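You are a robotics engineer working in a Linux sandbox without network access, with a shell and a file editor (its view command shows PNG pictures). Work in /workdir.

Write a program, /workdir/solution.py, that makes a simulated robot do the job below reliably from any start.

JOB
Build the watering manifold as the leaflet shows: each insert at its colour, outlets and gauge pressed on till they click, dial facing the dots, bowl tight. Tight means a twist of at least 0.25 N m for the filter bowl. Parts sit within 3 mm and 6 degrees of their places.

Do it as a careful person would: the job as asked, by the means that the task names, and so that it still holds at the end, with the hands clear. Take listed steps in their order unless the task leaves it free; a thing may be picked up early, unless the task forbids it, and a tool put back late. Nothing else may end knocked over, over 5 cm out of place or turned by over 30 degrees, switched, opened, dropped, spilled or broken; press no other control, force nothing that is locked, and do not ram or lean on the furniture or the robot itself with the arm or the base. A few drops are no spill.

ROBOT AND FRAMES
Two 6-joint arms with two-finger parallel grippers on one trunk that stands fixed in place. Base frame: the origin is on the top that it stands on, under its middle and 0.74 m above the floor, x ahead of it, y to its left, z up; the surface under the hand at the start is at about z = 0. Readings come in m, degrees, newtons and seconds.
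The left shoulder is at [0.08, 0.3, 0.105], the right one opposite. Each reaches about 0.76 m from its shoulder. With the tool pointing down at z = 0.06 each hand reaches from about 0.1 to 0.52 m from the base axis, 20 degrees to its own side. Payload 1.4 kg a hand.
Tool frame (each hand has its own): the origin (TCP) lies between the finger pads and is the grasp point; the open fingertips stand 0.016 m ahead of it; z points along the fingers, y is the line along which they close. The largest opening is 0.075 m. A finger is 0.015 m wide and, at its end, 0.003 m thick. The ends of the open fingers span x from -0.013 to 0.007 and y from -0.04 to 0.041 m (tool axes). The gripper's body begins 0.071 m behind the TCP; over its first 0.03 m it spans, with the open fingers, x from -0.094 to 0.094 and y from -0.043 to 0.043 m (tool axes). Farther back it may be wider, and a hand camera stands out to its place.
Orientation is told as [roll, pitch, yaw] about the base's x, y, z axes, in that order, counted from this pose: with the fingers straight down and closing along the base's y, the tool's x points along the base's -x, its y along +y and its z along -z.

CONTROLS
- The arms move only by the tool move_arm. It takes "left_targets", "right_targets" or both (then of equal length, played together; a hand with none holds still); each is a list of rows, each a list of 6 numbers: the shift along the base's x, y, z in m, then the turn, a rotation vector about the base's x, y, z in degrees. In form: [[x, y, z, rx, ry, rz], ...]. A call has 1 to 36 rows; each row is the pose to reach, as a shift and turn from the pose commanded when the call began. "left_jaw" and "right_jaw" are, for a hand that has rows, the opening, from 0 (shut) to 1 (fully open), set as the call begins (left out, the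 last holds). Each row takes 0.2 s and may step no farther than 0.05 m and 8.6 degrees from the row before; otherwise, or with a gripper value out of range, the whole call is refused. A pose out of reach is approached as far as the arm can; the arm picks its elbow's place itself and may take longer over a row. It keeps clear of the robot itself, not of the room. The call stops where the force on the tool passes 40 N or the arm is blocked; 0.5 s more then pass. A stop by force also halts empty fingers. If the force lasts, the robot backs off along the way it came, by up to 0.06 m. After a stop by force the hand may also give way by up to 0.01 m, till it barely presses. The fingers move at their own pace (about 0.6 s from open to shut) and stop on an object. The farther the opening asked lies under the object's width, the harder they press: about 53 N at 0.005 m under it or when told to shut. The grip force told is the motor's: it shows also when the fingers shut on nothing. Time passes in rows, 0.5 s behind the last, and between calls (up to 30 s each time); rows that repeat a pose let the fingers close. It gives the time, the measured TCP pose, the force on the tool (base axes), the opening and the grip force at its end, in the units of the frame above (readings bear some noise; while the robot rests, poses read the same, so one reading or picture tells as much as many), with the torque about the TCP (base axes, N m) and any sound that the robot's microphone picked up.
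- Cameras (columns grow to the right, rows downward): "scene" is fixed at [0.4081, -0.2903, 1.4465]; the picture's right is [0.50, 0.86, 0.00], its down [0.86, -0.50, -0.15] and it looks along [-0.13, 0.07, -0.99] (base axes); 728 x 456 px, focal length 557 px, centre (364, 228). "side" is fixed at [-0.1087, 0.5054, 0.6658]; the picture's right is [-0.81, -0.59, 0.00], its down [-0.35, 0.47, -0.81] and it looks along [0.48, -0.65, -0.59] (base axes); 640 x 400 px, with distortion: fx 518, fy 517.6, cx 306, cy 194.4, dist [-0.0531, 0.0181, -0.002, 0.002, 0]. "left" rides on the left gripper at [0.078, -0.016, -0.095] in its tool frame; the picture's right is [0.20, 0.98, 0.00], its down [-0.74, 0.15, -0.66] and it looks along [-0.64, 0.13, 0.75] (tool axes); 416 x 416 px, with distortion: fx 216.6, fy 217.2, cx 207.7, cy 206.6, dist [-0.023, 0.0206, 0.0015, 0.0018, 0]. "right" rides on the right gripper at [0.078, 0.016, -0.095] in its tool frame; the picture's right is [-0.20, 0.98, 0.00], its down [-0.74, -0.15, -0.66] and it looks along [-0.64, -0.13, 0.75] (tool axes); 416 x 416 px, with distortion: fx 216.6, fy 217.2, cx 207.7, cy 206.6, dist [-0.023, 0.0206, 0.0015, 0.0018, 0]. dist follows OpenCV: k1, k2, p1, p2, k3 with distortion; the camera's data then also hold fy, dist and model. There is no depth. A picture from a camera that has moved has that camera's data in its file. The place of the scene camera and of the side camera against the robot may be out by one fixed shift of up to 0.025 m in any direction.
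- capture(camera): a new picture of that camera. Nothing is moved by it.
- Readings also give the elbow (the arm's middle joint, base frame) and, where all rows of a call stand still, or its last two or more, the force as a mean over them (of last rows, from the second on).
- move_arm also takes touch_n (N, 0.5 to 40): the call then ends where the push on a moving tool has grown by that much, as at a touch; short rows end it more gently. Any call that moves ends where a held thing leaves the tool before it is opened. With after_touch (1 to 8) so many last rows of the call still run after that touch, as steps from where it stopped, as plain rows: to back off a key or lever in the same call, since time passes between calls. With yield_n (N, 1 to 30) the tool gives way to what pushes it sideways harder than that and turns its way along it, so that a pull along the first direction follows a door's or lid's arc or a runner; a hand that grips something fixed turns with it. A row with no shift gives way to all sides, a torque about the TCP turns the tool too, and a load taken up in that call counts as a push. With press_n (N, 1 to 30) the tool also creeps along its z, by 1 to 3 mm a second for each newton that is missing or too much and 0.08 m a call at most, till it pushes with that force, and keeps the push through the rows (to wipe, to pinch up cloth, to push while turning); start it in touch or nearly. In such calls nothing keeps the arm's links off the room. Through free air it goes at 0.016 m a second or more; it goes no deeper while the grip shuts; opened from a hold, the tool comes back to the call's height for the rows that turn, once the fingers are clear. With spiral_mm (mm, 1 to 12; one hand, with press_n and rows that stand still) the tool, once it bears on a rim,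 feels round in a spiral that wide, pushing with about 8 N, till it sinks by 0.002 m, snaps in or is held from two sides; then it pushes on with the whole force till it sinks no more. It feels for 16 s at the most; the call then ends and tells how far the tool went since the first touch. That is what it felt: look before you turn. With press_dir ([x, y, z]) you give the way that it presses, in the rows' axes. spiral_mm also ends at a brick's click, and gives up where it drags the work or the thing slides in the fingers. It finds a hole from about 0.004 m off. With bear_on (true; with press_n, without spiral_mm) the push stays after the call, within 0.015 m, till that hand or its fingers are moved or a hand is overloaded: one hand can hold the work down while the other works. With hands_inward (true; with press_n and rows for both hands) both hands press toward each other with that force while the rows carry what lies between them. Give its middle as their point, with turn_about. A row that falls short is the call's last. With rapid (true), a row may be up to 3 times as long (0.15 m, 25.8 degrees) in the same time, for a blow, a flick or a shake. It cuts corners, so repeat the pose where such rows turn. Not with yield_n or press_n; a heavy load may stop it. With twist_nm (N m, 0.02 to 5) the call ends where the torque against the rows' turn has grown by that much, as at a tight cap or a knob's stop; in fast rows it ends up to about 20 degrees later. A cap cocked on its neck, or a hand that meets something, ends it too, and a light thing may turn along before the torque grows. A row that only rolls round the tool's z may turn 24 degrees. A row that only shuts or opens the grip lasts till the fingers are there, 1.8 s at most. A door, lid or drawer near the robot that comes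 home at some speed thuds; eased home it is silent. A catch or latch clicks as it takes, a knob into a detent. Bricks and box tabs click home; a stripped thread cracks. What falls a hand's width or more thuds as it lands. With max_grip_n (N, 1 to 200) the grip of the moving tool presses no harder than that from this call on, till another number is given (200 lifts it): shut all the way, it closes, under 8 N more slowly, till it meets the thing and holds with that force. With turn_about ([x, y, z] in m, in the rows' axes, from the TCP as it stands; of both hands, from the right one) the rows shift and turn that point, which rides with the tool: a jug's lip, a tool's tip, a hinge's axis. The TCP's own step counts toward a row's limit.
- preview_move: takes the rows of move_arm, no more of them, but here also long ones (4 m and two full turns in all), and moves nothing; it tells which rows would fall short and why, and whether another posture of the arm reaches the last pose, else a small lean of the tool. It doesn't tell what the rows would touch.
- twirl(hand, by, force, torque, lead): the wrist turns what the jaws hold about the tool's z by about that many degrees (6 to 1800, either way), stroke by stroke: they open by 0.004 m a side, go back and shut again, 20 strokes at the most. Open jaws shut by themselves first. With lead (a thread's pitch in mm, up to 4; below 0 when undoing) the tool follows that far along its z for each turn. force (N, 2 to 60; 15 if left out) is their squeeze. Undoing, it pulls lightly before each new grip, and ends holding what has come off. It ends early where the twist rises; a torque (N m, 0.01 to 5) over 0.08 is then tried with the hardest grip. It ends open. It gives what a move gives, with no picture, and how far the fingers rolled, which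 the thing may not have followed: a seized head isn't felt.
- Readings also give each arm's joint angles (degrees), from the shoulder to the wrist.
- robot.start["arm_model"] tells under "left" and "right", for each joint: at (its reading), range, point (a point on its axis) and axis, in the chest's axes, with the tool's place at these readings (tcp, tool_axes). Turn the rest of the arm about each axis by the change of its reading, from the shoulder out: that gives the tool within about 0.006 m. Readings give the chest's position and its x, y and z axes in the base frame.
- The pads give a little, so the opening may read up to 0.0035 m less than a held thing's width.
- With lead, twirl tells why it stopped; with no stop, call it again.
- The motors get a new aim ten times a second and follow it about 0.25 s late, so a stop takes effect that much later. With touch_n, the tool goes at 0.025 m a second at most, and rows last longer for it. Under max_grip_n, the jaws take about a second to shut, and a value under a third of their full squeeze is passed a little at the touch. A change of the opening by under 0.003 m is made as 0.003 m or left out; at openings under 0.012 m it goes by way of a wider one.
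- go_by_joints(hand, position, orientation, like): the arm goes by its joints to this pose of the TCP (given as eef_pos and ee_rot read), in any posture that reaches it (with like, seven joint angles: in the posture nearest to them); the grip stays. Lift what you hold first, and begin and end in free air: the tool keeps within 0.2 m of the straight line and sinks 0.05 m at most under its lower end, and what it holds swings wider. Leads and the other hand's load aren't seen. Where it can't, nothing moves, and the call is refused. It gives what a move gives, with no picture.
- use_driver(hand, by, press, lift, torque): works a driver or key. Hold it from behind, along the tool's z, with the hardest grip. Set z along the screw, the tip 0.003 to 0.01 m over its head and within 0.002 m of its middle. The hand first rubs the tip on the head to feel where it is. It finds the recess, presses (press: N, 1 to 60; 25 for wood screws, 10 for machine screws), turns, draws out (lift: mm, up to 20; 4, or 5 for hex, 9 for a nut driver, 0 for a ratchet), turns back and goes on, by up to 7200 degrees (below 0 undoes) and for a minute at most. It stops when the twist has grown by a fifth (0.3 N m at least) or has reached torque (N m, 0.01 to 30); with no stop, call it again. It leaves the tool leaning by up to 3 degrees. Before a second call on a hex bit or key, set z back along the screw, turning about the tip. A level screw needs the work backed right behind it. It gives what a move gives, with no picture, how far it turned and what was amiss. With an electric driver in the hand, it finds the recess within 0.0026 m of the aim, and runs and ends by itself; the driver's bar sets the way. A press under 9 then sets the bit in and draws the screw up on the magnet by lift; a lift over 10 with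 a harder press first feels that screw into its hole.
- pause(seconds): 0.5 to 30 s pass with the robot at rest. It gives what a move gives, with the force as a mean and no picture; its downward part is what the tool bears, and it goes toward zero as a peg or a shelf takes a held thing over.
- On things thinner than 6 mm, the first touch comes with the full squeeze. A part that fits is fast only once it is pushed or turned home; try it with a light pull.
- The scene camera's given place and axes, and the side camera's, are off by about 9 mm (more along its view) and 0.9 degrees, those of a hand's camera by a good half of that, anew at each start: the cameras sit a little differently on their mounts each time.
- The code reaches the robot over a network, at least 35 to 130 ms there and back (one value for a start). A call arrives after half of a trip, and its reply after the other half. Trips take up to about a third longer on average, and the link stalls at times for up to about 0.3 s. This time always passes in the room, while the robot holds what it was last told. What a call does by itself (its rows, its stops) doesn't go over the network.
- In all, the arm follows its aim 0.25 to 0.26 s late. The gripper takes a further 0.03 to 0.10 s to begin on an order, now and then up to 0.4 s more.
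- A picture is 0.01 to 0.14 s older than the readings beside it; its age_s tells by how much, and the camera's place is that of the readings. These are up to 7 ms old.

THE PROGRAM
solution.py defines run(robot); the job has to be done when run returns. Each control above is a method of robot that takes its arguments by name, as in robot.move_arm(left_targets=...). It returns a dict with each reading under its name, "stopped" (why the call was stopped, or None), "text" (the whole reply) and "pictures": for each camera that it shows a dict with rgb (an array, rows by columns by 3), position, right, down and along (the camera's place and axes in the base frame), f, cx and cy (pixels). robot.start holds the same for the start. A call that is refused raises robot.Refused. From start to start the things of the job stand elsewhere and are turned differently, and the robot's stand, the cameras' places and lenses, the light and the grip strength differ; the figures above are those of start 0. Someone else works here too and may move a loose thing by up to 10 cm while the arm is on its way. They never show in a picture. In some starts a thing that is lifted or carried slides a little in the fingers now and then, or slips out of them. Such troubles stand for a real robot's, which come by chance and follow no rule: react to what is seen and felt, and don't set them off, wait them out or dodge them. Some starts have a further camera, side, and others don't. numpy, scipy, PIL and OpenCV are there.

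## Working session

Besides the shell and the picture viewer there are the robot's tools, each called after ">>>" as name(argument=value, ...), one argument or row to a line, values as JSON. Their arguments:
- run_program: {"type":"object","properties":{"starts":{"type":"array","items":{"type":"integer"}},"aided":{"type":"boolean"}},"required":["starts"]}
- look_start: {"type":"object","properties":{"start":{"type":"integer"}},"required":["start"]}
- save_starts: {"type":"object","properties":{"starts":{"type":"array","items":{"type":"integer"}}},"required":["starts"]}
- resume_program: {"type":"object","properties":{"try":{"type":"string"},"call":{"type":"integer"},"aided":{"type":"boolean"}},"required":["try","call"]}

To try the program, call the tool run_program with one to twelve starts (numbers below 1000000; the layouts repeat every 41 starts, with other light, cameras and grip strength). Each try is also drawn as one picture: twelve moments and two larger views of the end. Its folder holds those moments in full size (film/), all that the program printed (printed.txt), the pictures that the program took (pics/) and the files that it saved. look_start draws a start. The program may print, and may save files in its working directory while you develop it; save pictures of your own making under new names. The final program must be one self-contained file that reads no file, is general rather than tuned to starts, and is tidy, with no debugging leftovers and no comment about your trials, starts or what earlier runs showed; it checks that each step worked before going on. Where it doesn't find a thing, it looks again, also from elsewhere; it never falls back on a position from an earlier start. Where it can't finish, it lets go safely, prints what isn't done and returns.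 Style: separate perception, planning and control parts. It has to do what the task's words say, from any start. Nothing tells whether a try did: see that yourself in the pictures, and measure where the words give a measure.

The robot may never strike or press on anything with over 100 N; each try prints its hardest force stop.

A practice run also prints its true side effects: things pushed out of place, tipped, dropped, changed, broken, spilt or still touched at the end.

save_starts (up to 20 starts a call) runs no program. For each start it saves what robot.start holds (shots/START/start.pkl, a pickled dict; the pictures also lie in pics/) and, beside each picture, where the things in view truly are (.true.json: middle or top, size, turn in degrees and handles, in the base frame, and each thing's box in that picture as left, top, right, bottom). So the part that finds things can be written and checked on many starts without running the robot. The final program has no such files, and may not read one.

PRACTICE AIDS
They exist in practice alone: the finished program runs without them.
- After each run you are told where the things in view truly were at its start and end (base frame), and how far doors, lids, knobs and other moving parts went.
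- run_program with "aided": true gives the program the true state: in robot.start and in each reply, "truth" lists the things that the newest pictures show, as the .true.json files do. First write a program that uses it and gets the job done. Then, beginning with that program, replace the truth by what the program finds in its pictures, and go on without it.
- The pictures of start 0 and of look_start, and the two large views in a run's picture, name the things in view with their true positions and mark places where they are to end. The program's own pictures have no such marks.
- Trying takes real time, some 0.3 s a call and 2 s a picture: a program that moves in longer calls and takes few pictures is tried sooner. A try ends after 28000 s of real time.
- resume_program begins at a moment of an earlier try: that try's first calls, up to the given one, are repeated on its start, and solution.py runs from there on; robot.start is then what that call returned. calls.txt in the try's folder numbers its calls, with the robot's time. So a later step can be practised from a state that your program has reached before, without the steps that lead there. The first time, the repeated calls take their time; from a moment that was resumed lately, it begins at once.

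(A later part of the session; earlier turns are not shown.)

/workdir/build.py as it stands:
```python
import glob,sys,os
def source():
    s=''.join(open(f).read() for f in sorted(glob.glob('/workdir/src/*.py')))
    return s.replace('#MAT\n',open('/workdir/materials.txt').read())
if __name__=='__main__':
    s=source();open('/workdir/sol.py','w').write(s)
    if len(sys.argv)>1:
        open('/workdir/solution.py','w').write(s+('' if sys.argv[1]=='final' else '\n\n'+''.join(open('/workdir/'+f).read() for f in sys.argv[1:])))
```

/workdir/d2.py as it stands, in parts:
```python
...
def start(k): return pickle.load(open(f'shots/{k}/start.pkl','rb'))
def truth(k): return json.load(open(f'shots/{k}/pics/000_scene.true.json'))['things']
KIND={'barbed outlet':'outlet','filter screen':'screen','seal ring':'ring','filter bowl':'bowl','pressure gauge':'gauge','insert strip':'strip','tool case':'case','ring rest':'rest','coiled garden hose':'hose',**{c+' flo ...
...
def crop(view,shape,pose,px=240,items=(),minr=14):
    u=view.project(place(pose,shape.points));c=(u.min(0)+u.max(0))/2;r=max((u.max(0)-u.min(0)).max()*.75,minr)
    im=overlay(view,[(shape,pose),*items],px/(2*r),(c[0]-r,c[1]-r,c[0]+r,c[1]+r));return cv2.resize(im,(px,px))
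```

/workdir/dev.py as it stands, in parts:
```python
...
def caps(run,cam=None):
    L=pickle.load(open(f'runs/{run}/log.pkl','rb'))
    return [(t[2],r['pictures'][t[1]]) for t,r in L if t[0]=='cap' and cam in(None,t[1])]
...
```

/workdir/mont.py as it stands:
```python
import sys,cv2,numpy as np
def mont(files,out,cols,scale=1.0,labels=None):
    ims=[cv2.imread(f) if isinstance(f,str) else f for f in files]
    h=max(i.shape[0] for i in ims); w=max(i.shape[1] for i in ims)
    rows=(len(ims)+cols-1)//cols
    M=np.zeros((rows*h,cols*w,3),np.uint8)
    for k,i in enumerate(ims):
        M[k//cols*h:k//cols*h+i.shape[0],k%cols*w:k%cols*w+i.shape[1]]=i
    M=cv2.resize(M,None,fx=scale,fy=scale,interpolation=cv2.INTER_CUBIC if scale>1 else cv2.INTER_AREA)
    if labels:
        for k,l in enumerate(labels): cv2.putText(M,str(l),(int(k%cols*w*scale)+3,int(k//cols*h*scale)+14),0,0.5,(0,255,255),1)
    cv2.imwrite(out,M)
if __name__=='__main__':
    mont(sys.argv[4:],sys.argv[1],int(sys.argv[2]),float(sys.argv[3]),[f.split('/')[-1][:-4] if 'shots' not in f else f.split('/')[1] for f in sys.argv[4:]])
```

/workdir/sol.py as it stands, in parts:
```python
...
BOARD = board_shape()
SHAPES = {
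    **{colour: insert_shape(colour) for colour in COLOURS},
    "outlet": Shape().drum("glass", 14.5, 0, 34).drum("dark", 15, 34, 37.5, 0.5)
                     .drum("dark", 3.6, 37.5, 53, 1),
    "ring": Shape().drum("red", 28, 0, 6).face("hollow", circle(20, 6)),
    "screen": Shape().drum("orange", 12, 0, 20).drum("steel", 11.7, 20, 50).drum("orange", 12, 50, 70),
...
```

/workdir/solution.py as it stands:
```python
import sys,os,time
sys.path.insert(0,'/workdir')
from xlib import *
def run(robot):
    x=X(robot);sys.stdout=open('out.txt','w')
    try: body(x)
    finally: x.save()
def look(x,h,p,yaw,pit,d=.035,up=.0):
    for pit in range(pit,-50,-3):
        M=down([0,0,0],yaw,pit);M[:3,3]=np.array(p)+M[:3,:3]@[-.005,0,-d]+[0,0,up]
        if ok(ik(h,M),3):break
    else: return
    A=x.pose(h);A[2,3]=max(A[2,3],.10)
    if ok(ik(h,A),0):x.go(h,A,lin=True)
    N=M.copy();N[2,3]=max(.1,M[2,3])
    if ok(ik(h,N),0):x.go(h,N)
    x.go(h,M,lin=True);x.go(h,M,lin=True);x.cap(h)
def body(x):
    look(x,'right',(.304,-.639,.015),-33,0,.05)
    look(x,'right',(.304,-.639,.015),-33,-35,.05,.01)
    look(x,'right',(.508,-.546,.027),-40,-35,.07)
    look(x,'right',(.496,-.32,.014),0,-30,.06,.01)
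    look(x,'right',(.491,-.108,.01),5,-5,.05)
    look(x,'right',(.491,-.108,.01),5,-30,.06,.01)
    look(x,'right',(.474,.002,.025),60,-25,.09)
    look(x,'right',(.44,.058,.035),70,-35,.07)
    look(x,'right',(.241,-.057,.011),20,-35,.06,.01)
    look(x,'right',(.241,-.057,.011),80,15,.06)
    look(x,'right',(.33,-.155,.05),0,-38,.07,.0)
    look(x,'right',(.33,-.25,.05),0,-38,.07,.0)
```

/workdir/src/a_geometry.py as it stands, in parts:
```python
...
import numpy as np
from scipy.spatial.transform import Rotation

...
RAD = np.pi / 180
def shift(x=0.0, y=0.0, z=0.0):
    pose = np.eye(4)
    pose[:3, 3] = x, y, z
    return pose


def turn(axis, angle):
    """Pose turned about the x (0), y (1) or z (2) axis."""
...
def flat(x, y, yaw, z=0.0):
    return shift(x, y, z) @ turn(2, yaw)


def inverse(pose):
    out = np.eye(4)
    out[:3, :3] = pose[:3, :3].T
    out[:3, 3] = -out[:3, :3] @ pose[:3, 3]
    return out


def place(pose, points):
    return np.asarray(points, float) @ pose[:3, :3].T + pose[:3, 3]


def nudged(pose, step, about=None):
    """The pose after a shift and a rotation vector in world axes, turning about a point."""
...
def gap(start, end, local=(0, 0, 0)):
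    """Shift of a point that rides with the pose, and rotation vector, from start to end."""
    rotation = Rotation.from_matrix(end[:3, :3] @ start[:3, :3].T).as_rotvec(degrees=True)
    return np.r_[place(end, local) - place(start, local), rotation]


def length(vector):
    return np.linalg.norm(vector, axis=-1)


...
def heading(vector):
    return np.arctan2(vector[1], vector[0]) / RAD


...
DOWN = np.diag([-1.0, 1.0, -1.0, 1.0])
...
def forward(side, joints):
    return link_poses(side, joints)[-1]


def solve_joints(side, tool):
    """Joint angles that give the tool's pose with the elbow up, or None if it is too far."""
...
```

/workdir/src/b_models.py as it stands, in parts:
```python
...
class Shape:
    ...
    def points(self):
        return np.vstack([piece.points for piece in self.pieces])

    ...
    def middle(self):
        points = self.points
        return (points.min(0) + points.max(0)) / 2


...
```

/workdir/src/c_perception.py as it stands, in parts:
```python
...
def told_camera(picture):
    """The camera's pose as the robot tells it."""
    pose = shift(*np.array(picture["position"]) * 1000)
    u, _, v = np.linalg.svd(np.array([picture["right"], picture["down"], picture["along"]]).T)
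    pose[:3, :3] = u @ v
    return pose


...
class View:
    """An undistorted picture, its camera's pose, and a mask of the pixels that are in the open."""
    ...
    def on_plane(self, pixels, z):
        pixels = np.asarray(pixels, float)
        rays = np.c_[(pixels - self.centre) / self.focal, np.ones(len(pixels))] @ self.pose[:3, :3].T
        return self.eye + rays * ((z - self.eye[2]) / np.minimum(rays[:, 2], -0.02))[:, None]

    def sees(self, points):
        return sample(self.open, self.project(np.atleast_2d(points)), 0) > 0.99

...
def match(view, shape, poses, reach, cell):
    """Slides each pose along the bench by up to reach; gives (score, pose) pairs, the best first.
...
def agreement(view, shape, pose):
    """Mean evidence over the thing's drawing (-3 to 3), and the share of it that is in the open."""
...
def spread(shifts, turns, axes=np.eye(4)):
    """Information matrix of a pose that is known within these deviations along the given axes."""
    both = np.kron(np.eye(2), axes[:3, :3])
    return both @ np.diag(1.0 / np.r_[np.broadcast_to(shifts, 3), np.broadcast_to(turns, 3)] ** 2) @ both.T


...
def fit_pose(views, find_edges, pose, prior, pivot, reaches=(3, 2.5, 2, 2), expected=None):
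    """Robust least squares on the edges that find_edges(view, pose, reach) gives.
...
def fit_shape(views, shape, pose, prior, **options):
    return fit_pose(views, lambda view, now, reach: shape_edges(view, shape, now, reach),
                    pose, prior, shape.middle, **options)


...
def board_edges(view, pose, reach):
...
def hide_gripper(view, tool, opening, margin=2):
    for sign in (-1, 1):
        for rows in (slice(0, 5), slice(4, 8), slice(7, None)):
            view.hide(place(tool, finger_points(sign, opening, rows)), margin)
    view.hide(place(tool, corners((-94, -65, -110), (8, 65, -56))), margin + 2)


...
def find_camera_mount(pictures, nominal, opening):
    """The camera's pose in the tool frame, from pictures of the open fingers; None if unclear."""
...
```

View /workdir/v/a.png

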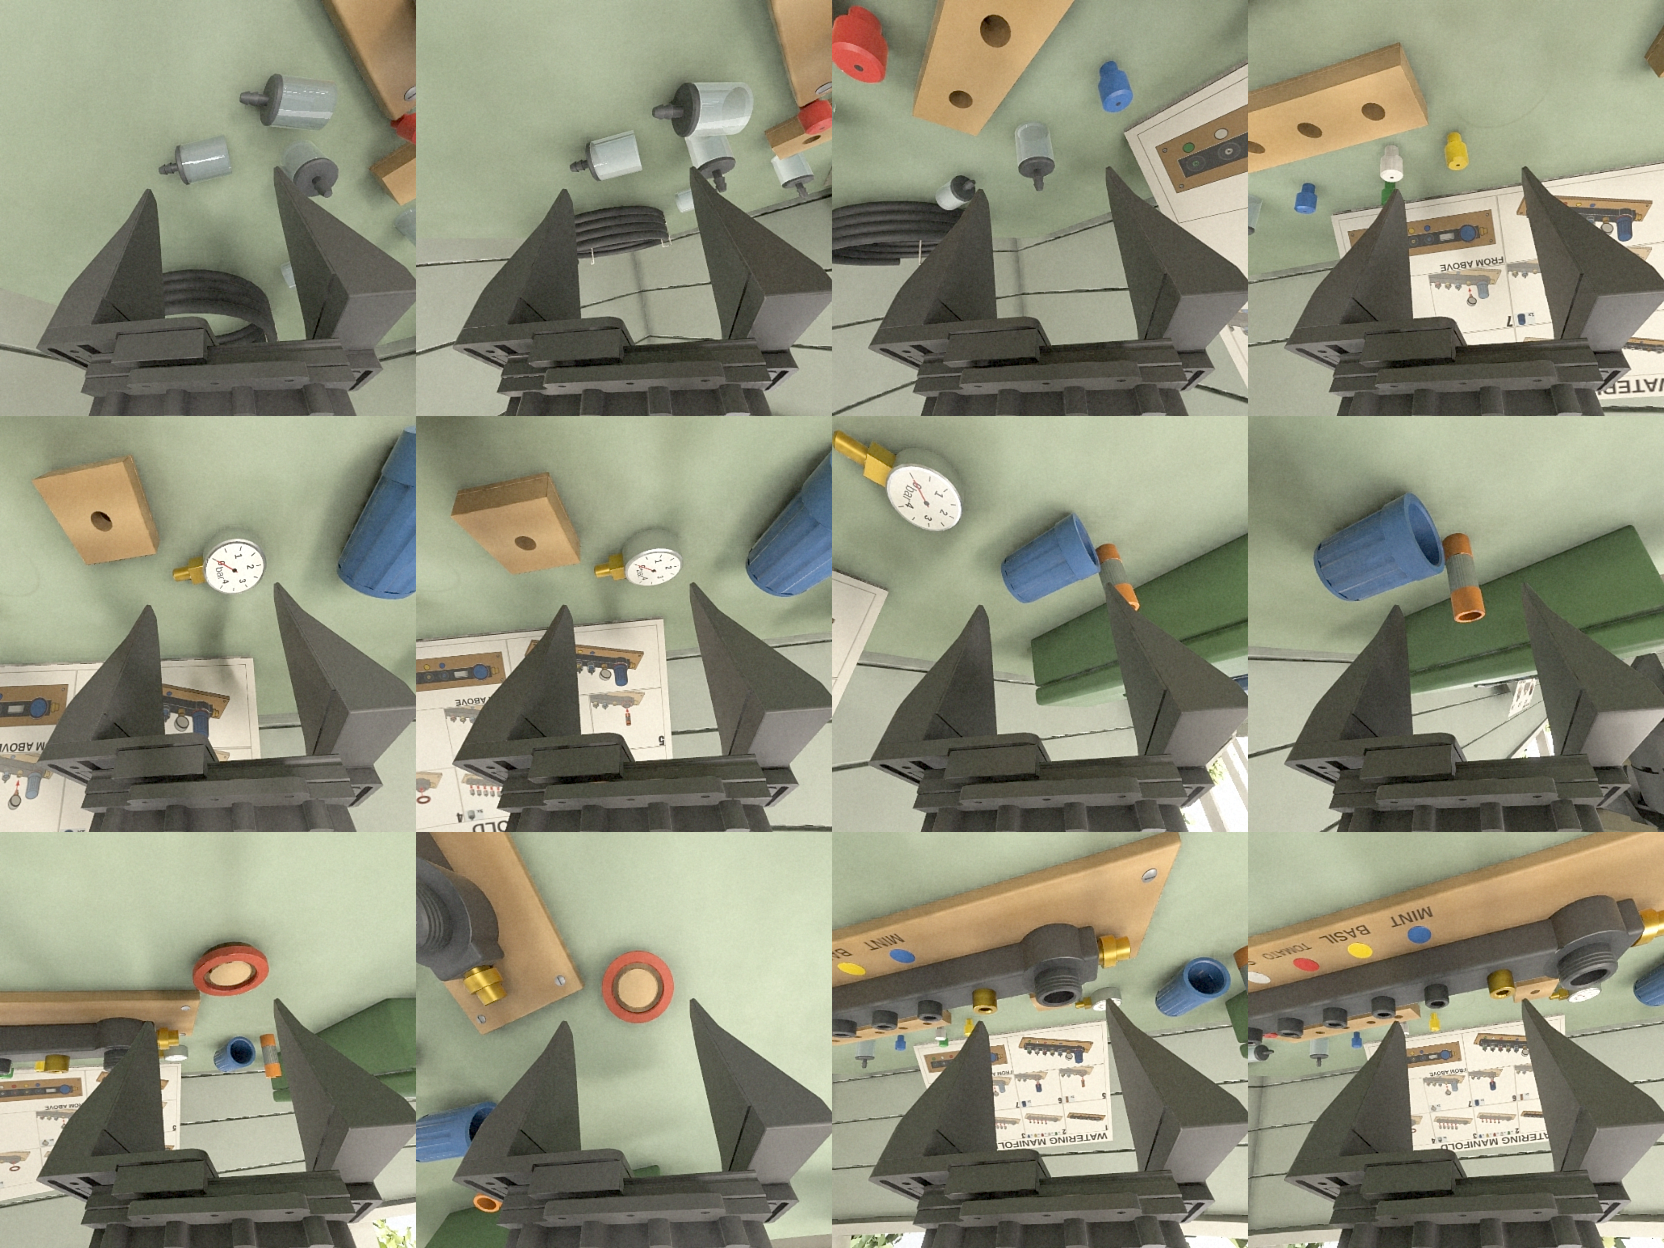

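```bash
cd /workdir && cat km.py | head -60; cat play.py | head -40; python3 -c "
from dev import *
c=caps('006_start1','right');r,p=c[0];print({k:v for k,v in p.items() if k!='rgb'});print({k:v for k,v in r.items() if k!='text'});print(r['text'])
"
```

```text
from ba import *
V,g=pickle.load(open('ba2.pkl','rb'))
def ex(d): return T(Rot.from_rotvec(d[3:]).as_matrix(),d[:3])
def lg(M): return np.r_[M[:3,3],Rot.from_matrix(M[:3,:3]).as_rotvec()]
AX=[2,1,1,1,0,2]
def grav(h,q):
    F=frames(h,q);ms=[(1,(0,0,.132),1.3),(2,(-.055,0,.12),1.0),(3,(0,0,.05),.45),(4,(0,0,.0),.35),(5,(0,0,.06),.6)]
    t=np.zeros(6)
    for k,c,m in ms:
        c=tf(F[k],c)
        for j in range(k+1): t[j]+=F[j][:3,AX[j]]@np.cross(c-F[j][:3,3],[0,0,-9.81*m])
    return t
out={}
for run in('006_start42','006_start1','006_start83'):
    S=[v for v in V if v['run']==run];prev=None
    for v in S:
        M=reading(v['s'],'right');v['q']=ik('right',M);v['tau']=grav('right',v['q']);v['E']=np.linalg.inv(M)@campose(v['p'])
    E0=S[0]['E']
    print('nominal camera spread',np.std([lg(np.linalg.inv(E0)@v['E']) for v in S],0)*1000)
    for v in S: v['q']=ik('right',campose(v['p'])@np.linalg.inv(E0))
    for i,v in enumerate(S): v['dir']=np.tanh((v['q']-S[i-1]['q'])/.01) if i else np.zeros(6)
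    A=[v for v in S[1:37] if v['f']>.85]
    def pred(x,v,mode):
        dq=x[10:16].copy()
        if mode>0: dq[1:5]+=x[16:20]*v['tau'][1:5]
        if mode>1: dq+=x[20:26]*v['dir']
        if mode>2: dq[1:6]+=x[26:31]*np.tanh(v['tau'][1:6]/.05)
        return np.linalg.inv(T(rz(x[3]-np.pi/2),x[:3]+[.345,-.38,0]))@fk('right',v['q']+dq)@E0@ex(x[4:10])
    def errs(x,mode,A): 
        return np.array([np.r_[tf(v['C'],(0,0,.12))-tf(P,(0,0,.12)),Rot.from_matrix(v['C'][:3,:3]@P[:3,:3].T).as_rotvec()] for v in A for P in[pred(x,v,mode)]])
    for mode in range(4):
        f=lambda x:np.r_[(errs(x,mode,A)*[1000,1000,1000,300,300,300]).ravel(),x[4:7]/.01,x[7:10]/.02,x[10:]/.1,x[2]/.003]
        x=least_squares(f,np.zeros(31),loss='soft_l1',f_scale=2).x;e=errs(x,mode,A)
        print(run,mode,'rms mm',e[:,:3].std(0)*1000,'deg',np.degrees(e[:,3:].std(0)))
    print(' board',x[:3]*1000,np.degrees(x[3]),'he',x[4:7]*1000,np.degrees(x[7:10]));print(' off',np.degrees(x[10:16]),'k',np.degrees(x[16:20]),'dir',np.degrees(x[20:26]),'gs',np.degrees(x[26:]))
    e=errs(x,0,S[36:]);print(' small moves',e[:,:3].std(0)*1000,np.degrees(e[:,3:].std(0)))
    out[run]=x
print(np.array([v['tau'] for v in A]).mean(0),np.array([v['tau'] for v in A]).std(0))
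def plot(ims,xs,ys,t):
    im=np.full((200,300,3),255,np.uint8);x0,x1=min(map(np.min,xs)),max(map(np.max,xs))+1e-9
    for x,y,c in zip(xs,ys,[(255,0,0),(0,150,0),(0,0,255)]):
        for a,b in zip(x,y): cv2.circle(im,(int(10+280*(a-x0)/(x1-x0)),int(100-90*(b-np.median(y)))),2,c,-1)
    cv2.putText(im,t+' %.1f..%.1f'%(x0,x1),(3,12),0,.4,(0,0,0));cv2.rectangle(im,(0,0),(299,199),(0,0,0));ims.append(im)
D=[]
for run,x in out.items():
    A=[v for v in V if v['run']==run];E0=A[0]['E'];A=[v for v in A[1:37] if v['f']>.85]
    D.append((np.degrees([v['q'] for v in A]),np.degrees([ik('right',T(rz(x[3]-np.pi/2),x[:3]+[.345,-.38,0])@v['C']@np.linalg.inv(E0@ex(x[4:10])))-v['q'] for v in A]),np.array([v['tau'] for v in A])))
ims=[]
for j in range(6): plot(ims,[d[0][:,j] for d in D],[d[1][:,j] for d in D],'dq%d vs q'%(j+1))
for j in range(6): plot(ims,[d[2][:,j] for d in D],[d[1][:,j] for d in D],'dq%d vs tau'%(j+1))
for j in range(6): plot(ims,[d[0][:,5] for d in D],[d[1][:,j] for d in D],'dq%d vs q6'%(j+1))
mont(ims,'v/a.png',6)
from dev import *
ims=[]
def plot(x,y,t,sc=60):
    im=np.full((200,300,3),255,np.uint8);x0,x1=np.min(x),np.max(x)+1e-9
    for a,b in zip(x,y): cv2.circle(im,(int(10+280*(a-x0)/(x1-x0)),int(100-sc*b)),2,(200,0,0),-1)
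    for k in(-1,0,1):cv2.line(im,(0,100-k*sc),(300,100-k*sc),(180,180,180))
    cv2.putText(im,t+' %.1f..%.1f'%(x0,x1),(3,12),0,.4,(0,0,0));cv2.rectangle(im,(0,0),(299,199),(0,0,0));ims.append(im)
for run in('006_start42','006_start83'):
    L=pickle.load(open(f'runs/{run}/log.pkl','rb'));C=reading(L[0][1],'right');q0=ik('right',C);D=[]
    for t,r in L[1:]:
        if t[0] in('go','rows') and t[1]=='right':
            a=t[2][-1];C=T(Rot.from_rotvec(a[3:],degrees=True).as_matrix()@C[:3,:3],C[:3,3]+a[:3]);qc=ik('right',C);q=ik('right',reading(r,'right'))
            D.append(np.degrees([q-q0,q-qc,q]));q0=q
    D=np.array(D)
    for j in range(6): plot(np.clip(D[:39,0,j],-15,15),D[:39,1,j],'e%d vs move'%(j+1))
    for j in range(6): plot(np.arange(len(D)-38),D[38:,1,j],'e%d small'%(j+1))
mont(ims,'v/a.png',6)
{'position': array([ 0.3251, -0.3823,  0.2187]), 'right': array([-0.9798,  0.1999,  0.0019]), 'down': array([0.1111, 0.5369, 0.8364]), 'along': array([ 0.1661,  0.8197, -0.5482]), 'f': 216.6, 'cx': 207.7, 'cy': 206.6, 'fy': 217.2, 'dist': array([-0.023 ,  0.0206,  0.0015,  0.0018,  0.    ]), 'model': 'radial', 'age_s': 0.068}
{'stopped': None, 't': 4.8, 'left_eef_pos': [0.2917, 0.3735, 0.1281], 'left_ee_rot': [-0.4, 0.2, 0.2], 'left_contact_force': [0.3, -0.1, -0.2], 'left_ft_torque': [0.01, 0.02, 0.04], 'left_opening': 0.0751, 'left_grasp_force': 0.0, 'left_joint angles': [-15.1, 3.2, 0.0, 100.7, 76.5, 89.6, -15.0], 'left_elbow': [0.0929, 0.3092, 0.3692], 'right_eef_pos': [0.3448, -0.2824, 0.1494], 'right_ee_rot': [-3.2, -15.4, 90.6], 'right_contact_force': [0.2, 0.4, 0.1], 'right_ft_torque': [-0.02, 0.0, 0.0], 'right_opening': 0.0751, 'right_grasp_force': 0.0, 'right_joint angles': [3.3, 0.0, 0.0, 97.8, 78.2, 74.8, -86.4], 'right_elbow': [0.0802, -0.299, 0.3691], "right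 joints allow a turn about the tool's z of": [220.0, -30.0], 'chest position': [0.0, -0.0, 0.105], 'chest axes': [[1.0, 0.0, 0.0], [0.0, 1.0, 0.0], [0.0, 0.0, 1.0]]}
t: 4.8
left_eef_pos: [0.2917, 0.3735, 0.1281]
left_ee_rot: [-0.4, 0.2, 0.2]
left_contact_force: [0.3, -0.1, -0.2]
left_ft_torque: [0.01, 0.02, 0.04]
left_opening: 0.0751
left_grasp_force: 0.0
left_joint angles: [-15.1, 3.2, 0.0, 100.7, 76.5, 89.6, -15.0]
left_elbow: [0.0929, 0.3092, 0.3692]
right_eef_pos: [0.3448, -0.2824, 0.1494]
right_ee_rot: [-3.2, -15.4, 90.6]
right_contact_force: [0.2, 0.4, 0.1]
right_ft_torque: [-0.02, 0.0, 0.0]
right_opening: 0.0751
right_grasp_force: 0.0
right_joint angles: [3.3, 0.0, 0.0, 97.8, 78.2, 74.8, -86.4]
right_elbow: [0.0802, -0.299, 0.3691]
right joints allow a turn about the tool's z of: [220.0, -30.0]
chest position: [0.0, -0.0, 0.105]
chest axes: [[1.0, 0.0, 0.0], [0.0, 1.0, 0.0], [0.0, 0.0, 1.0]]
```

```bash
cd /workdir && python3 km.py 2>&1 | grep -v nominal | cut -c1-220
```

```text
006_start42 0 rms mm [0.6556 0.7743 0.6608] deg [0.2721 0.3286 0.1559]
006_start42 1 rms mm [0.6522 0.5937 0.6166] deg [0.2525 0.3284 0.1562]
006_start42 2 rms mm [0.3688 0.5685 0.6315] deg [0.2421 0.3239 0.0661]
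006_start42 3 rms mm [0.3581 0.5258 0.6333] deg [0.2458 0.3239 0.0667]
 board [-15.6964   5.5108   1.7956] -0.18808558378687898 he [-2.1636  2.6402 -5.018 ] [-0.2532 -0.1198  0.1195]
 off [ 0.     -0.333   0.1806  2.5412 -0.2489  2.8362] k [ 0.0629  0.0402  0.5363 -0.6162] dir [-0.1457 -0.019  -0.0095 -0.0481 -0.0624 -0.041 ] gs [-0.333   0.1806  0.0632  0.0981  0.    ]
 small moves [0.5849 0.2416 0.2041] [0.0686 0.0257 0.0944]
006_start1 0 rms mm [0.6458 0.6024 0.5743] deg [0.263  0.2712 0.1635]
006_start1 1 rms mm [0.638  0.4024 0.5244] deg [0.226  0.266  0.1609]
006_start1 2 rms mm [0.3266 0.3719 0.4672] deg [0.2109 0.2526 0.0641]
006_start1 3 rms mm [0.3201 0.3502 0.4642] deg [0.2124 0.2532 0.0641]
 board [-15.2998   6.9372   0.4952] -0.13521304537076495 he [0.7724 1.5461 1.0016] [-0.2674  0.6735  0.6947]
 off [ 0.     -0.2503  0.3152  2.3907 -0.3203  2.4333] k [ 0.0349  0.0136  0.7277 -0.2771] dir [-0.162  -0.0545 -0.0279 -0.0504 -0.0836 -0.0851] gs [-0.2503  0.3152  0.0369  0.0498  0.    ]
 small moves [0.56   0.2713 0.1715] [0.0646 0.0157 0.0952]
006_start83 0 rms mm [0.6617 0.6512 0.5527] deg [0.2229 0.2815 0.1749]
006_start83 1 rms mm [0.664  0.4265 0.4561] deg [0.1933 0.2828 0.1722]
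006_start83 2 rms mm [0.3209 0.3782 0.4633] deg [0.1842 0.2717 0.0686]
006_start83 3 rms mm [0.3016 0.3404 0.4651] deg [0.1864 0.2717 0.0687]
 board [-15.3029   6.3113   1.4868] -0.12438879823201643 he [-1.9862  0.986   1.7368] [-0.0385 -0.07    0.1501]
 off [ 0.     -0.2858  0.495   2.4715 -0.2608  2.5428] k [ 0.0273 -0.0687  0.7214 -0.5306] dir [-0.1692  0.012  -0.002  -0.0458 -0.0684 -0.07  ] gs [-0.2858  0.495   0.0473  0.0933  0.    ]
 small moves [0.5415 0.2907 0.2222] [0.0666 0.025  0.0908]
[ 0.      4.9045  4.7517  0.03   -0.0259  0.    ] [0.     1.0989 0.1478 0.1467 0.0964 0.    ]
```

```bash
cd /workdir && cat >> src/c_perception.py <<'EOF'


def find_board(view):
    """The board's pose from an overview, in which it may stand anywhere on the bench."""
    about = BOARD.middle * (1, 1, 0)
    poses = [flat(330, -200, yaw) @ shift(*-about) for yaw in range(0, 360, 6)]
    pose = match(view, BOARD, poses, 360, 7)[0][1]
    pose = match(view, BOARD, [nudged(pose, (0, 0, 0, 0, 0, yaw), place(pose, about)) for yaw in range(-4, 5)], 12, 2.5)
    return fit_pose([view], board_edges, pose[0][1], spread((30, 30, 20), (0.7, 0.7, 10)), about, (3, 2, 1.5, 1.5))


def sight_board(view, board, pivot, doubt):
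    """The board as a hand camera shows it, if it is within doubt mm of its expected pose; else None."""
    local = place(inverse(board), pivot)
    prior = spread(doubt, doubt / 6 + 0.5)
    starts = [board]
    if doubt > 8:
        poses = [nudged(board, (0, 0, z, 0, 0, yaw), pivot) for z in (-10, 0, 10) for yaw in range(-10, 11, 2)]
        starts += [pose for _, pose in match(view, BOARD, poses, doubt, 3)[:4]]
    reaches = (9, 7, 5, 4, 3, 2, 2) if doubt > 8 else (5, 3, 2, 2)
    fit = max((fit_pose([view], board_edges, start, prior, local, reaches) for start in starts),
              key=lambda candidate: candidate.support)
    shown = (board_edges(view, fit.pose, 2).weights >= 0).sum()
    return fit if fit.support > max(60, 0.6 * shown) else None


class Calibration:
    """How an arm truly stands for given readings, learnt from sightings of the board.

    The unknowns are the joints' offsets, their sag under the arm's weight, the place of the
    arm's foot, and the camera's place on its mount.
    """
    GUESS = np.r_[np.zeros(6), 0.1, 0.3, 0.0, np.zeros(9)]
    DOUBT = np.r_[3, 3, 3, 4, 4, 4, 0.2, 0.4, 0.3, 1, 1, 1, 3.5, 3.5, 6, 0.35, 0.35, 0.35]

    def __init__(self, side, mount):
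        self.side, self.base_mount = side, mount
        self.values, self.doubt = self.GUESS.copy(), self.DOUBT.copy()
        self.sightings = []

    def set_mount(self, mount):
        self.base_mount = mount
        self.values[12:], self.doubt[12:] = 0, (0.8, 0.8, 0.8, 0.3, 0.3, 0.3)

    @property
    def mount(self):
        return nudged(self.base_mount, self.values[12:])

    def error(self, joints):
        upper, hand, bend = joints[1] * RAD, joints[1:4].sum() * RAD, joints[4] * RAD
        sag = self.values[6:9] * (np.sin(upper), np.sin(hand) * np.cos(bend), np.sin(bend) * np.cos(hand))
        return self.values[:6] + (0, sag[0], 0, sag[1], sag[2], 0)

    def tool(self, read):
        return shift(*self.values[9:12]) @ forward(self.side, read + self.error(read))

    def readings_for(self, tool):
        """The joint readings at which the tool has this pose; None if it is too far."""
        joints = solve_joints(self.side, shift(*-self.values[9:12]) @ tool)
        return None if joints is None else joints - self.error(joints - self.error(joints))

    def add(self, read, view, fit, pivot):
        noise = np.linalg.inv(fit.information + spread(30, 10)) + np.linalg.inv(spread(0.45, 0.25))
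        weight = np.linalg.cholesky(np.linalg.inv(noise)).T
        self.sightings.append((read, inverse(view.pose) @ fit.pose, pivot, weight))

    def solve(self, board, leading):
        """Fits the unknowns. The leading arm's swing defines the world, so it places the board too."""
        doubt = np.r_[self.doubt, (60, 60, 10) if leading else (1e-3,) * 3]
        if leading:
            doubt[[0, 9, 10]] = 1e-3

        def moved(scaled):
            step = scaled * doubt
            self.values = self.GUESS + step[:-3]
            return board @ flat(*step[-3:])

        def misfit(scaled):
            now, mount = moved(scaled), self.mount
            errors = [weight @ gap(now, self.tool(read) @ mount @ seen, pivot)
                      for read, seen, pivot, weight in self.sightings]
            return np.concatenate([scaled] + [error / (1 + error @ error / 30) ** 0.25 for error in errors])

        return moved(least_squares(misfit, np.r_[self.values - self.GUESS, 0, 0, 0] / doubt, xtol=1e-4, ftol=1e-4).x)
EOF
sed -i 's/^from scipy.spatial.transform import Rotation/from scipy.optimize import least_squares, linear_sum_assignment\nfrom scipy.spatial.transform import Rotation/' src/a_geometry.py
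cat >> d2.py <<'EOF'
def caps(run,cam=None):
    L=pickle.load(open(f'runs/{run}/log.pkl','rb'))
    return [(t[2],r['pictures'][t[1]]) for t,r in L if t[0]=='cap' and cam in(None,t[1])]
def told(r,side):
    P=shift(*np.array(r[side+'_eef_pos'])*1000);P[:3,:3]=Rotation.from_euler('xyz',r[side+'_ee_rot'],degrees=True).as_matrix();return P@DOWN
EOF
cat > t2.py <<'EOF'
from d2 import *
res={}
for run in('006_start83','006_start1','006_start42'):
    S=pickle.load(open(f'runs/{run}/log.pkl','rb'))[0][1]
    p=S['pictures']['scene'];board=find_board(View(p,told_camera(p))).pose;board=flat(*board[:2,3],heading(board[:,0]))
    p=S['pictures']['right'];nom=inverse(told(S,'right'))@told_camera(p)
    C=caps(run,'right');cal=Calibration('right',nom)
    m=find_camera_mount([q for r,q in C[:36:5]],nom,75);print('mount',gap(nom,m), [None if x is None else gap(nom,x)[:3].round(1).tolist() for r,q in C[:3] for x in [find_camera_mount([q],nom,75)]]);cal.set_mount(m)
    prev=None;E=[];t=time.time()
    for i,(r,p) in enumerate(C[:36]):
        q=solve_joints('right',told(r,'right'));d=0 if prev is None else np.tanh((q[0]-prev)/.5);prev=q[0];q[0]-=.16*d
        T=cal.tool(q);v=View(p,T@cal.mount);hide_gripper(v,T,75);piv=np.r_[place(T,(0,0,40))[:2],40]
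        f=sight_board(v,board,piv,70 if len(cal.sightings)<1 else 20 if len(cal.sightings)<3 else 5)
        if f is None: print(i,'none');continue
        loc=place(inverse(board),piv);e=gap(board,f.pose,loc);E.append(e)
        if i<7:print(i,f.support,e)
        if len(cal.sightings)<8 or run=='006_start83':cal.add(q,v,f,loc);board=cal.solve(board,True)
    print(run,'rms',np.sqrt((np.array(E[8:])**2).mean(0)),'\n',cal.values,board[:2,3],heading(board[:,0]),time.time()-t);res[run]=cal,board
pickle.dump(res,open('cal.pkl','wb'))
EOF
python3 build.py && python3 t2.py
```

```text
mount [-1.79 -2.51  2.23  0.01 -0.05 -0.12] [[-1.8, -2.5, 2.2], [-1.8, -2.4, 2.3], [-1.9, -2.5, 2.0]]
0 198.0 [ 2.68 -9.33  2.35 -0.06 -3.54  2.57]
1 161.0 [-8.71 -6.1  -1.11 -0.29  0.5  -0.14]
2 247.0 [ 0.4   0.16 -0.74 -0.04  0.07 -0.07]
3 300.0 [-2.07 -2.06 -0.14 -0.34  0.59 -0.03]
4 202.0 [ 0.59 -0.28 -1.1   0.04  0.19 -0.18]
5 293.0 [-0.02 -0.89 -0.94  0.43  0.44 -0.12]
6 230.0 [-1.31  1.08  0.73  0.05  0.34  0.09]
006_start83 rms [0.48 0.39 0.46 0.25 0.27 0.1 ] 
 [-0.   -0.48  0.91  2.46 -0.22  2.79  0.21  1.36  0.45  0.    0.   -1.11  1.18 -0.13 -1.65 -0.03 -0.07  0.09] [ 327.76 -373.79] -90.19039995845063 7.335705757141113
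mount [-2.62 -0.03  0.65 -0.69 -0.28 -0.04] [[-2.6, 0.0, 0.5], [-2.7, 0.1, 0.9], [-2.8, 0.2, 0.2]]
0 189.0 [ -1.49 -15.23   1.78  -0.24  -3.64   2.28]
1 146.0 [-7.95 -5.64 -0.48 -0.11  0.74 -0.05]
2 245.0 [-0.28 -0.08 -0.91 -0.   -0.11  0.06]
3 300.0 [-2.06 -1.6  -0.28 -0.27  0.6  -0.05]
4 190.0 [-0.03  0.07 -0.98  0.39  0.35 -0.09]
5 304.0 [ 0.01 -0.87 -0.62  0.46  0.32 -0.11]
6 243.0 [-1.11  0.81  0.57  0.15  0.33  0.12]
006_start1 rms [0.75 0.54 0.55 0.26 0.28 0.11] 
 [ 0.   -0.41  0.92  2.37 -0.41  2.45  0.23  0.91  0.4   0.    0.   -0.18  1.56 -0.12 -1.26 -0.23 -0.16  0.11] [ 328.23 -372.86] -90.18920628615764 2.434152126312256
mount [ 0.21 -1.2  -4.38  0.04 -0.07 -0.02] [[0.2, -1.1, -4.5], [0.2, -1.3, -4.3], [0.2, -1.1, -4.4]]
0 201.0 [20.53  4.16  3.38 -0.04 -3.49  2.53]
1 164.0 [-9.16 -5.56 -0.82 -0.28  0.28 -0.21]
2 249.0 [ 0.12  0.19 -0.98  0.04  0.25  0.04]
3 305.0 [-1.91 -1.72  0.25 -0.38  0.7  -0.09]
4 209.0 [-0.22  0.09 -0.84 -0.07  0.12 -0.08]
5 269.0 [ 0.5  -1.78 -0.92  0.49  0.47 -0.1 ]
6 242.0 [-0.87  1.33  0.44  0.04  0.25  0.16]
006_start42 rms [0.85 0.76 0.58 0.31 0.35 0.09] 
 [-0.   -0.19  0.65  2.42 -0.35  3.02  0.21  0.89  0.38 -0.   -0.   -0.33  1.27  0.   -1.2   0.04 -0.03  0.06] [ 329.38 -372.95] -90.2037814386388 2.307213306427002
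```

```bash
cd /workdir && cat >> d2.py <<'EOF'
def resting(kind,x,y,yaw,how,z=0):
    S=SHAPES[kind]
    if how=='up': return flat(x,y,yaw,z)
    r=np.abs(S.points[:,1]).max()
    return flat(x,y,yaw,r)@turn(1,90)@turn(2,how if not isinstance(how,str) else 0)@shift(z=-S.middle[2])
EOF
cat > t3.py <<'EOF'
from d2 import *
cal,board=pickle.load(open('cal.pkl','rb'))['006_start83']
V=[]
for r,p in caps('008_start83','right'):
    q=solve_joints('right',told(r,'right'));T=cal.tool(q);v=View(p,T@cal.mount);hide_gripper(v,T,75);V.append(v)
L=pickle.load(open('runs/008_start83/log.pkl','rb'));TR=truth(1)
import sys
F=[]
for t in TR:
    k=KIND[t['name']];c=np.array(t['centre'])*1000;S=SHAPES[k]
    if k in('case','hose'):continue
    vs=[v for v in V if v.sees(c)[0] and length(v.eye-c)<300]
    if not vs: continue
    vs.sort(key=lambda v:length(v.eye-c));vs=vs[:2]
    if t['tilt']<10: poses=[flat(*c[:2],t['yaw'],t['foot_top_z'][0]*1000)]
    else: poses=[resting(k,*c[:2],a,90 if k=='gauge' else 'side') for a in range(0,360,10)]
    s,P=match(vs[0],S,poses,14,1)[0]
    f=fit_shape(vs,S,P,spread((10,10,1),(.5,.5,10)))
    print(k,t['tilt'],int(s),place(f.pose,S.middle)-c,f.support,[np.round(agreement(v,S,f.pose),2) for v in vs]);F.append((k,f.pose,vs))
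pickle.dump(F,open('close.pkl','wb'))
mont([crop(v,SHAPES[k],P,270) for k,P,vs in F for v in vs],'v/a.png',6)
EOF
python3 t3.py
```

```text
blue 0 1522 [-14.17   0.3   -2.57] 115.0 [array([2.98, 1.03], dtype=float32), array([2.79, 1.03], dtype=float32)]
yellow 0 1981 [-15.62   2.87  -0.64] 51.0 [array([2.95, 1.04], dtype=float32)]
red 0 877 [-16.47   0.8   -1.15] 94.0 [array([2.87, 1.  ], dtype=float32), array([0.97, 0.61], dtype=float32)]
white 0 1277 [-16.22   2.83  -0.35] 49.0 [array([1.82, 1.03], dtype=float32)]
screen 0 3877 [-14.78  -0.09   2.18] 130.0 [array([0.7 , 1.04], dtype=float32), array([-0.36,  0.65], dtype=float32)]
ring 0 2832 [-15.1    2.07   0.56] 222.0 [array([2.39, 1.02], dtype=float32), array([1.34, 1.03], dtype=float32)]
outlet 90 5608 [-9.92  3.08 -1.7 ] 191.0 [array([2.44, 0.98], dtype=float32), array([1.89, 0.95], dtype=float32)]
outlet 90 2741 [-11.05   0.96  -1.4 ] 170.0 [array([2.04, 0.95], dtype=float32), array([2.35, 0.96], dtype=float32)]
outlet 0 1430 [-11.05   1.1   -2.96] 103.0 [array([1.12, 0.97], dtype=float32), array([2.5 , 0.92], dtype=float32)]
outlet 0 2730 [-16.99   2.11  -1.61] 78.0 [array([1.59, 0.99], dtype=float32)]
bowl 91 18669 [-13.58   6.14  -2.31] 109.0 [array([2.82, 1.01], dtype=float32), array([2.65, 0.45], dtype=float32)]
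gauge 90 3428 [-9.29  2.63 -3.77] 113.0 [array([1.31, 0.94], dtype=float32), array([0.58, 0.96], dtype=float32)]
strip 0 9739 [-15.37   2.52  -0.65] 58.0 [array([1.74, 0.58], dtype=float32)]
```

View /workdir/v/a.png

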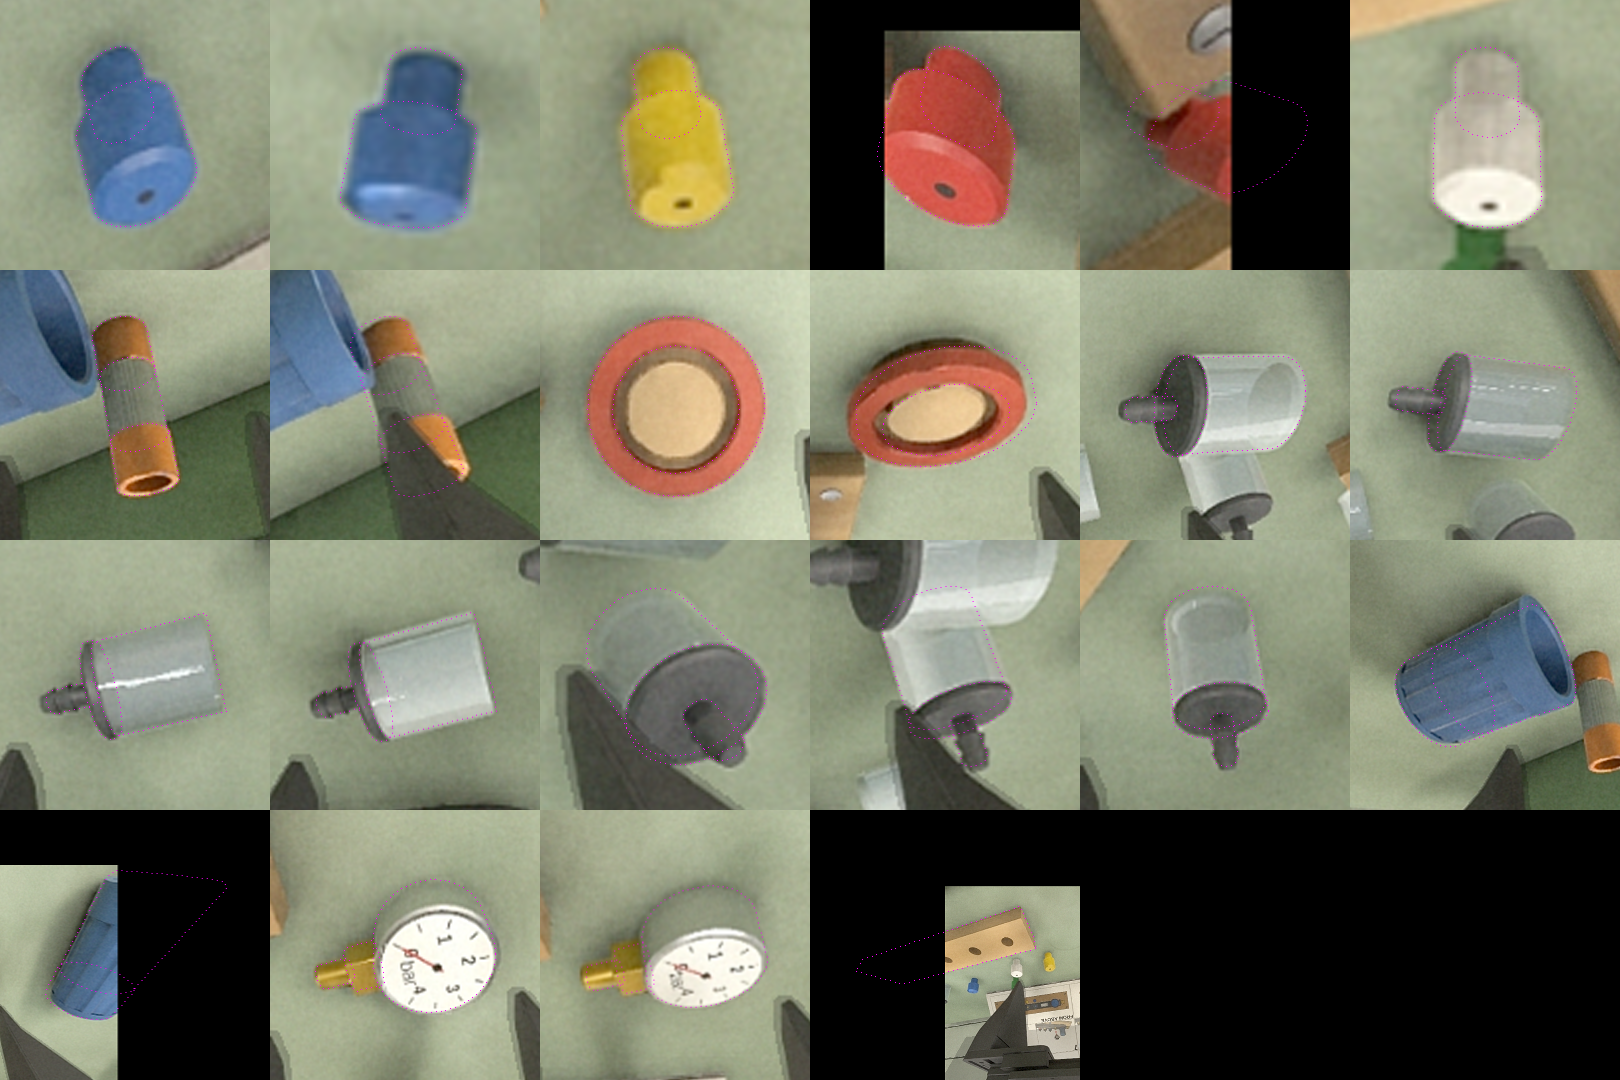

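```bash
cd /workdir && python3 -c "
from d2 import *
L=pickle.load(open('runs/008_start83/log.pkl','rb'));print([ (t['name'][:6],t['centre']) for t in L[0][1].get('truth',[])][:4])
for k in (1,42): print([(t['name'][:6],t['centre']) for t in truth(k)][:4])
B=pickle.load(open('boards.pkl','rb'))
# scene-camera offsets against truth over all shots
for k in range(0,44,3):
    p=start(k)['pictures']['scene'];v=View(p,told_camera(p));E=[]
    for t in truth(k):
        if 'insert' in t['name'] and 'strip' not in t['name'] or 'ring' in t['name']:
            b=t['box'];c=np.array(t['centre'])*1000;E.append(v.on_plane([[(b[0]+b[2])/2,(b[1]+b[3])/2]],c[2])[0]-c)
    print(k,np.median(E,0)[:2],end=' | ')
"
```

```text
[]
[('blue f', [0.513, -0.472, 0.014]), ('yellow', [0.496, -0.32, 0.014]), ('red fl', [0.397, -0.519, 0.014]), ('white ', [0.492, -0.372, 0.014])]
[('blue f', [0.513, -0.472, 0.014]), ('yellow', [0.496, -0.32, 0.014]), ('red fl', [0.397, -0.519, 0.014]), ('white ', [0.492, -0.372, 0.014])]Traceback (most recent call last):
  File "<string>", line 11, in <module>
    b=t['box'];c=np.array(t['centre'])*1000;E.append(v.on_plane([[(b[0]+b[2])/2,(b[1]+b[3])/2]],c[2])[0]-c)
      ~^^^^^^^
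KeyError: 'box'
```

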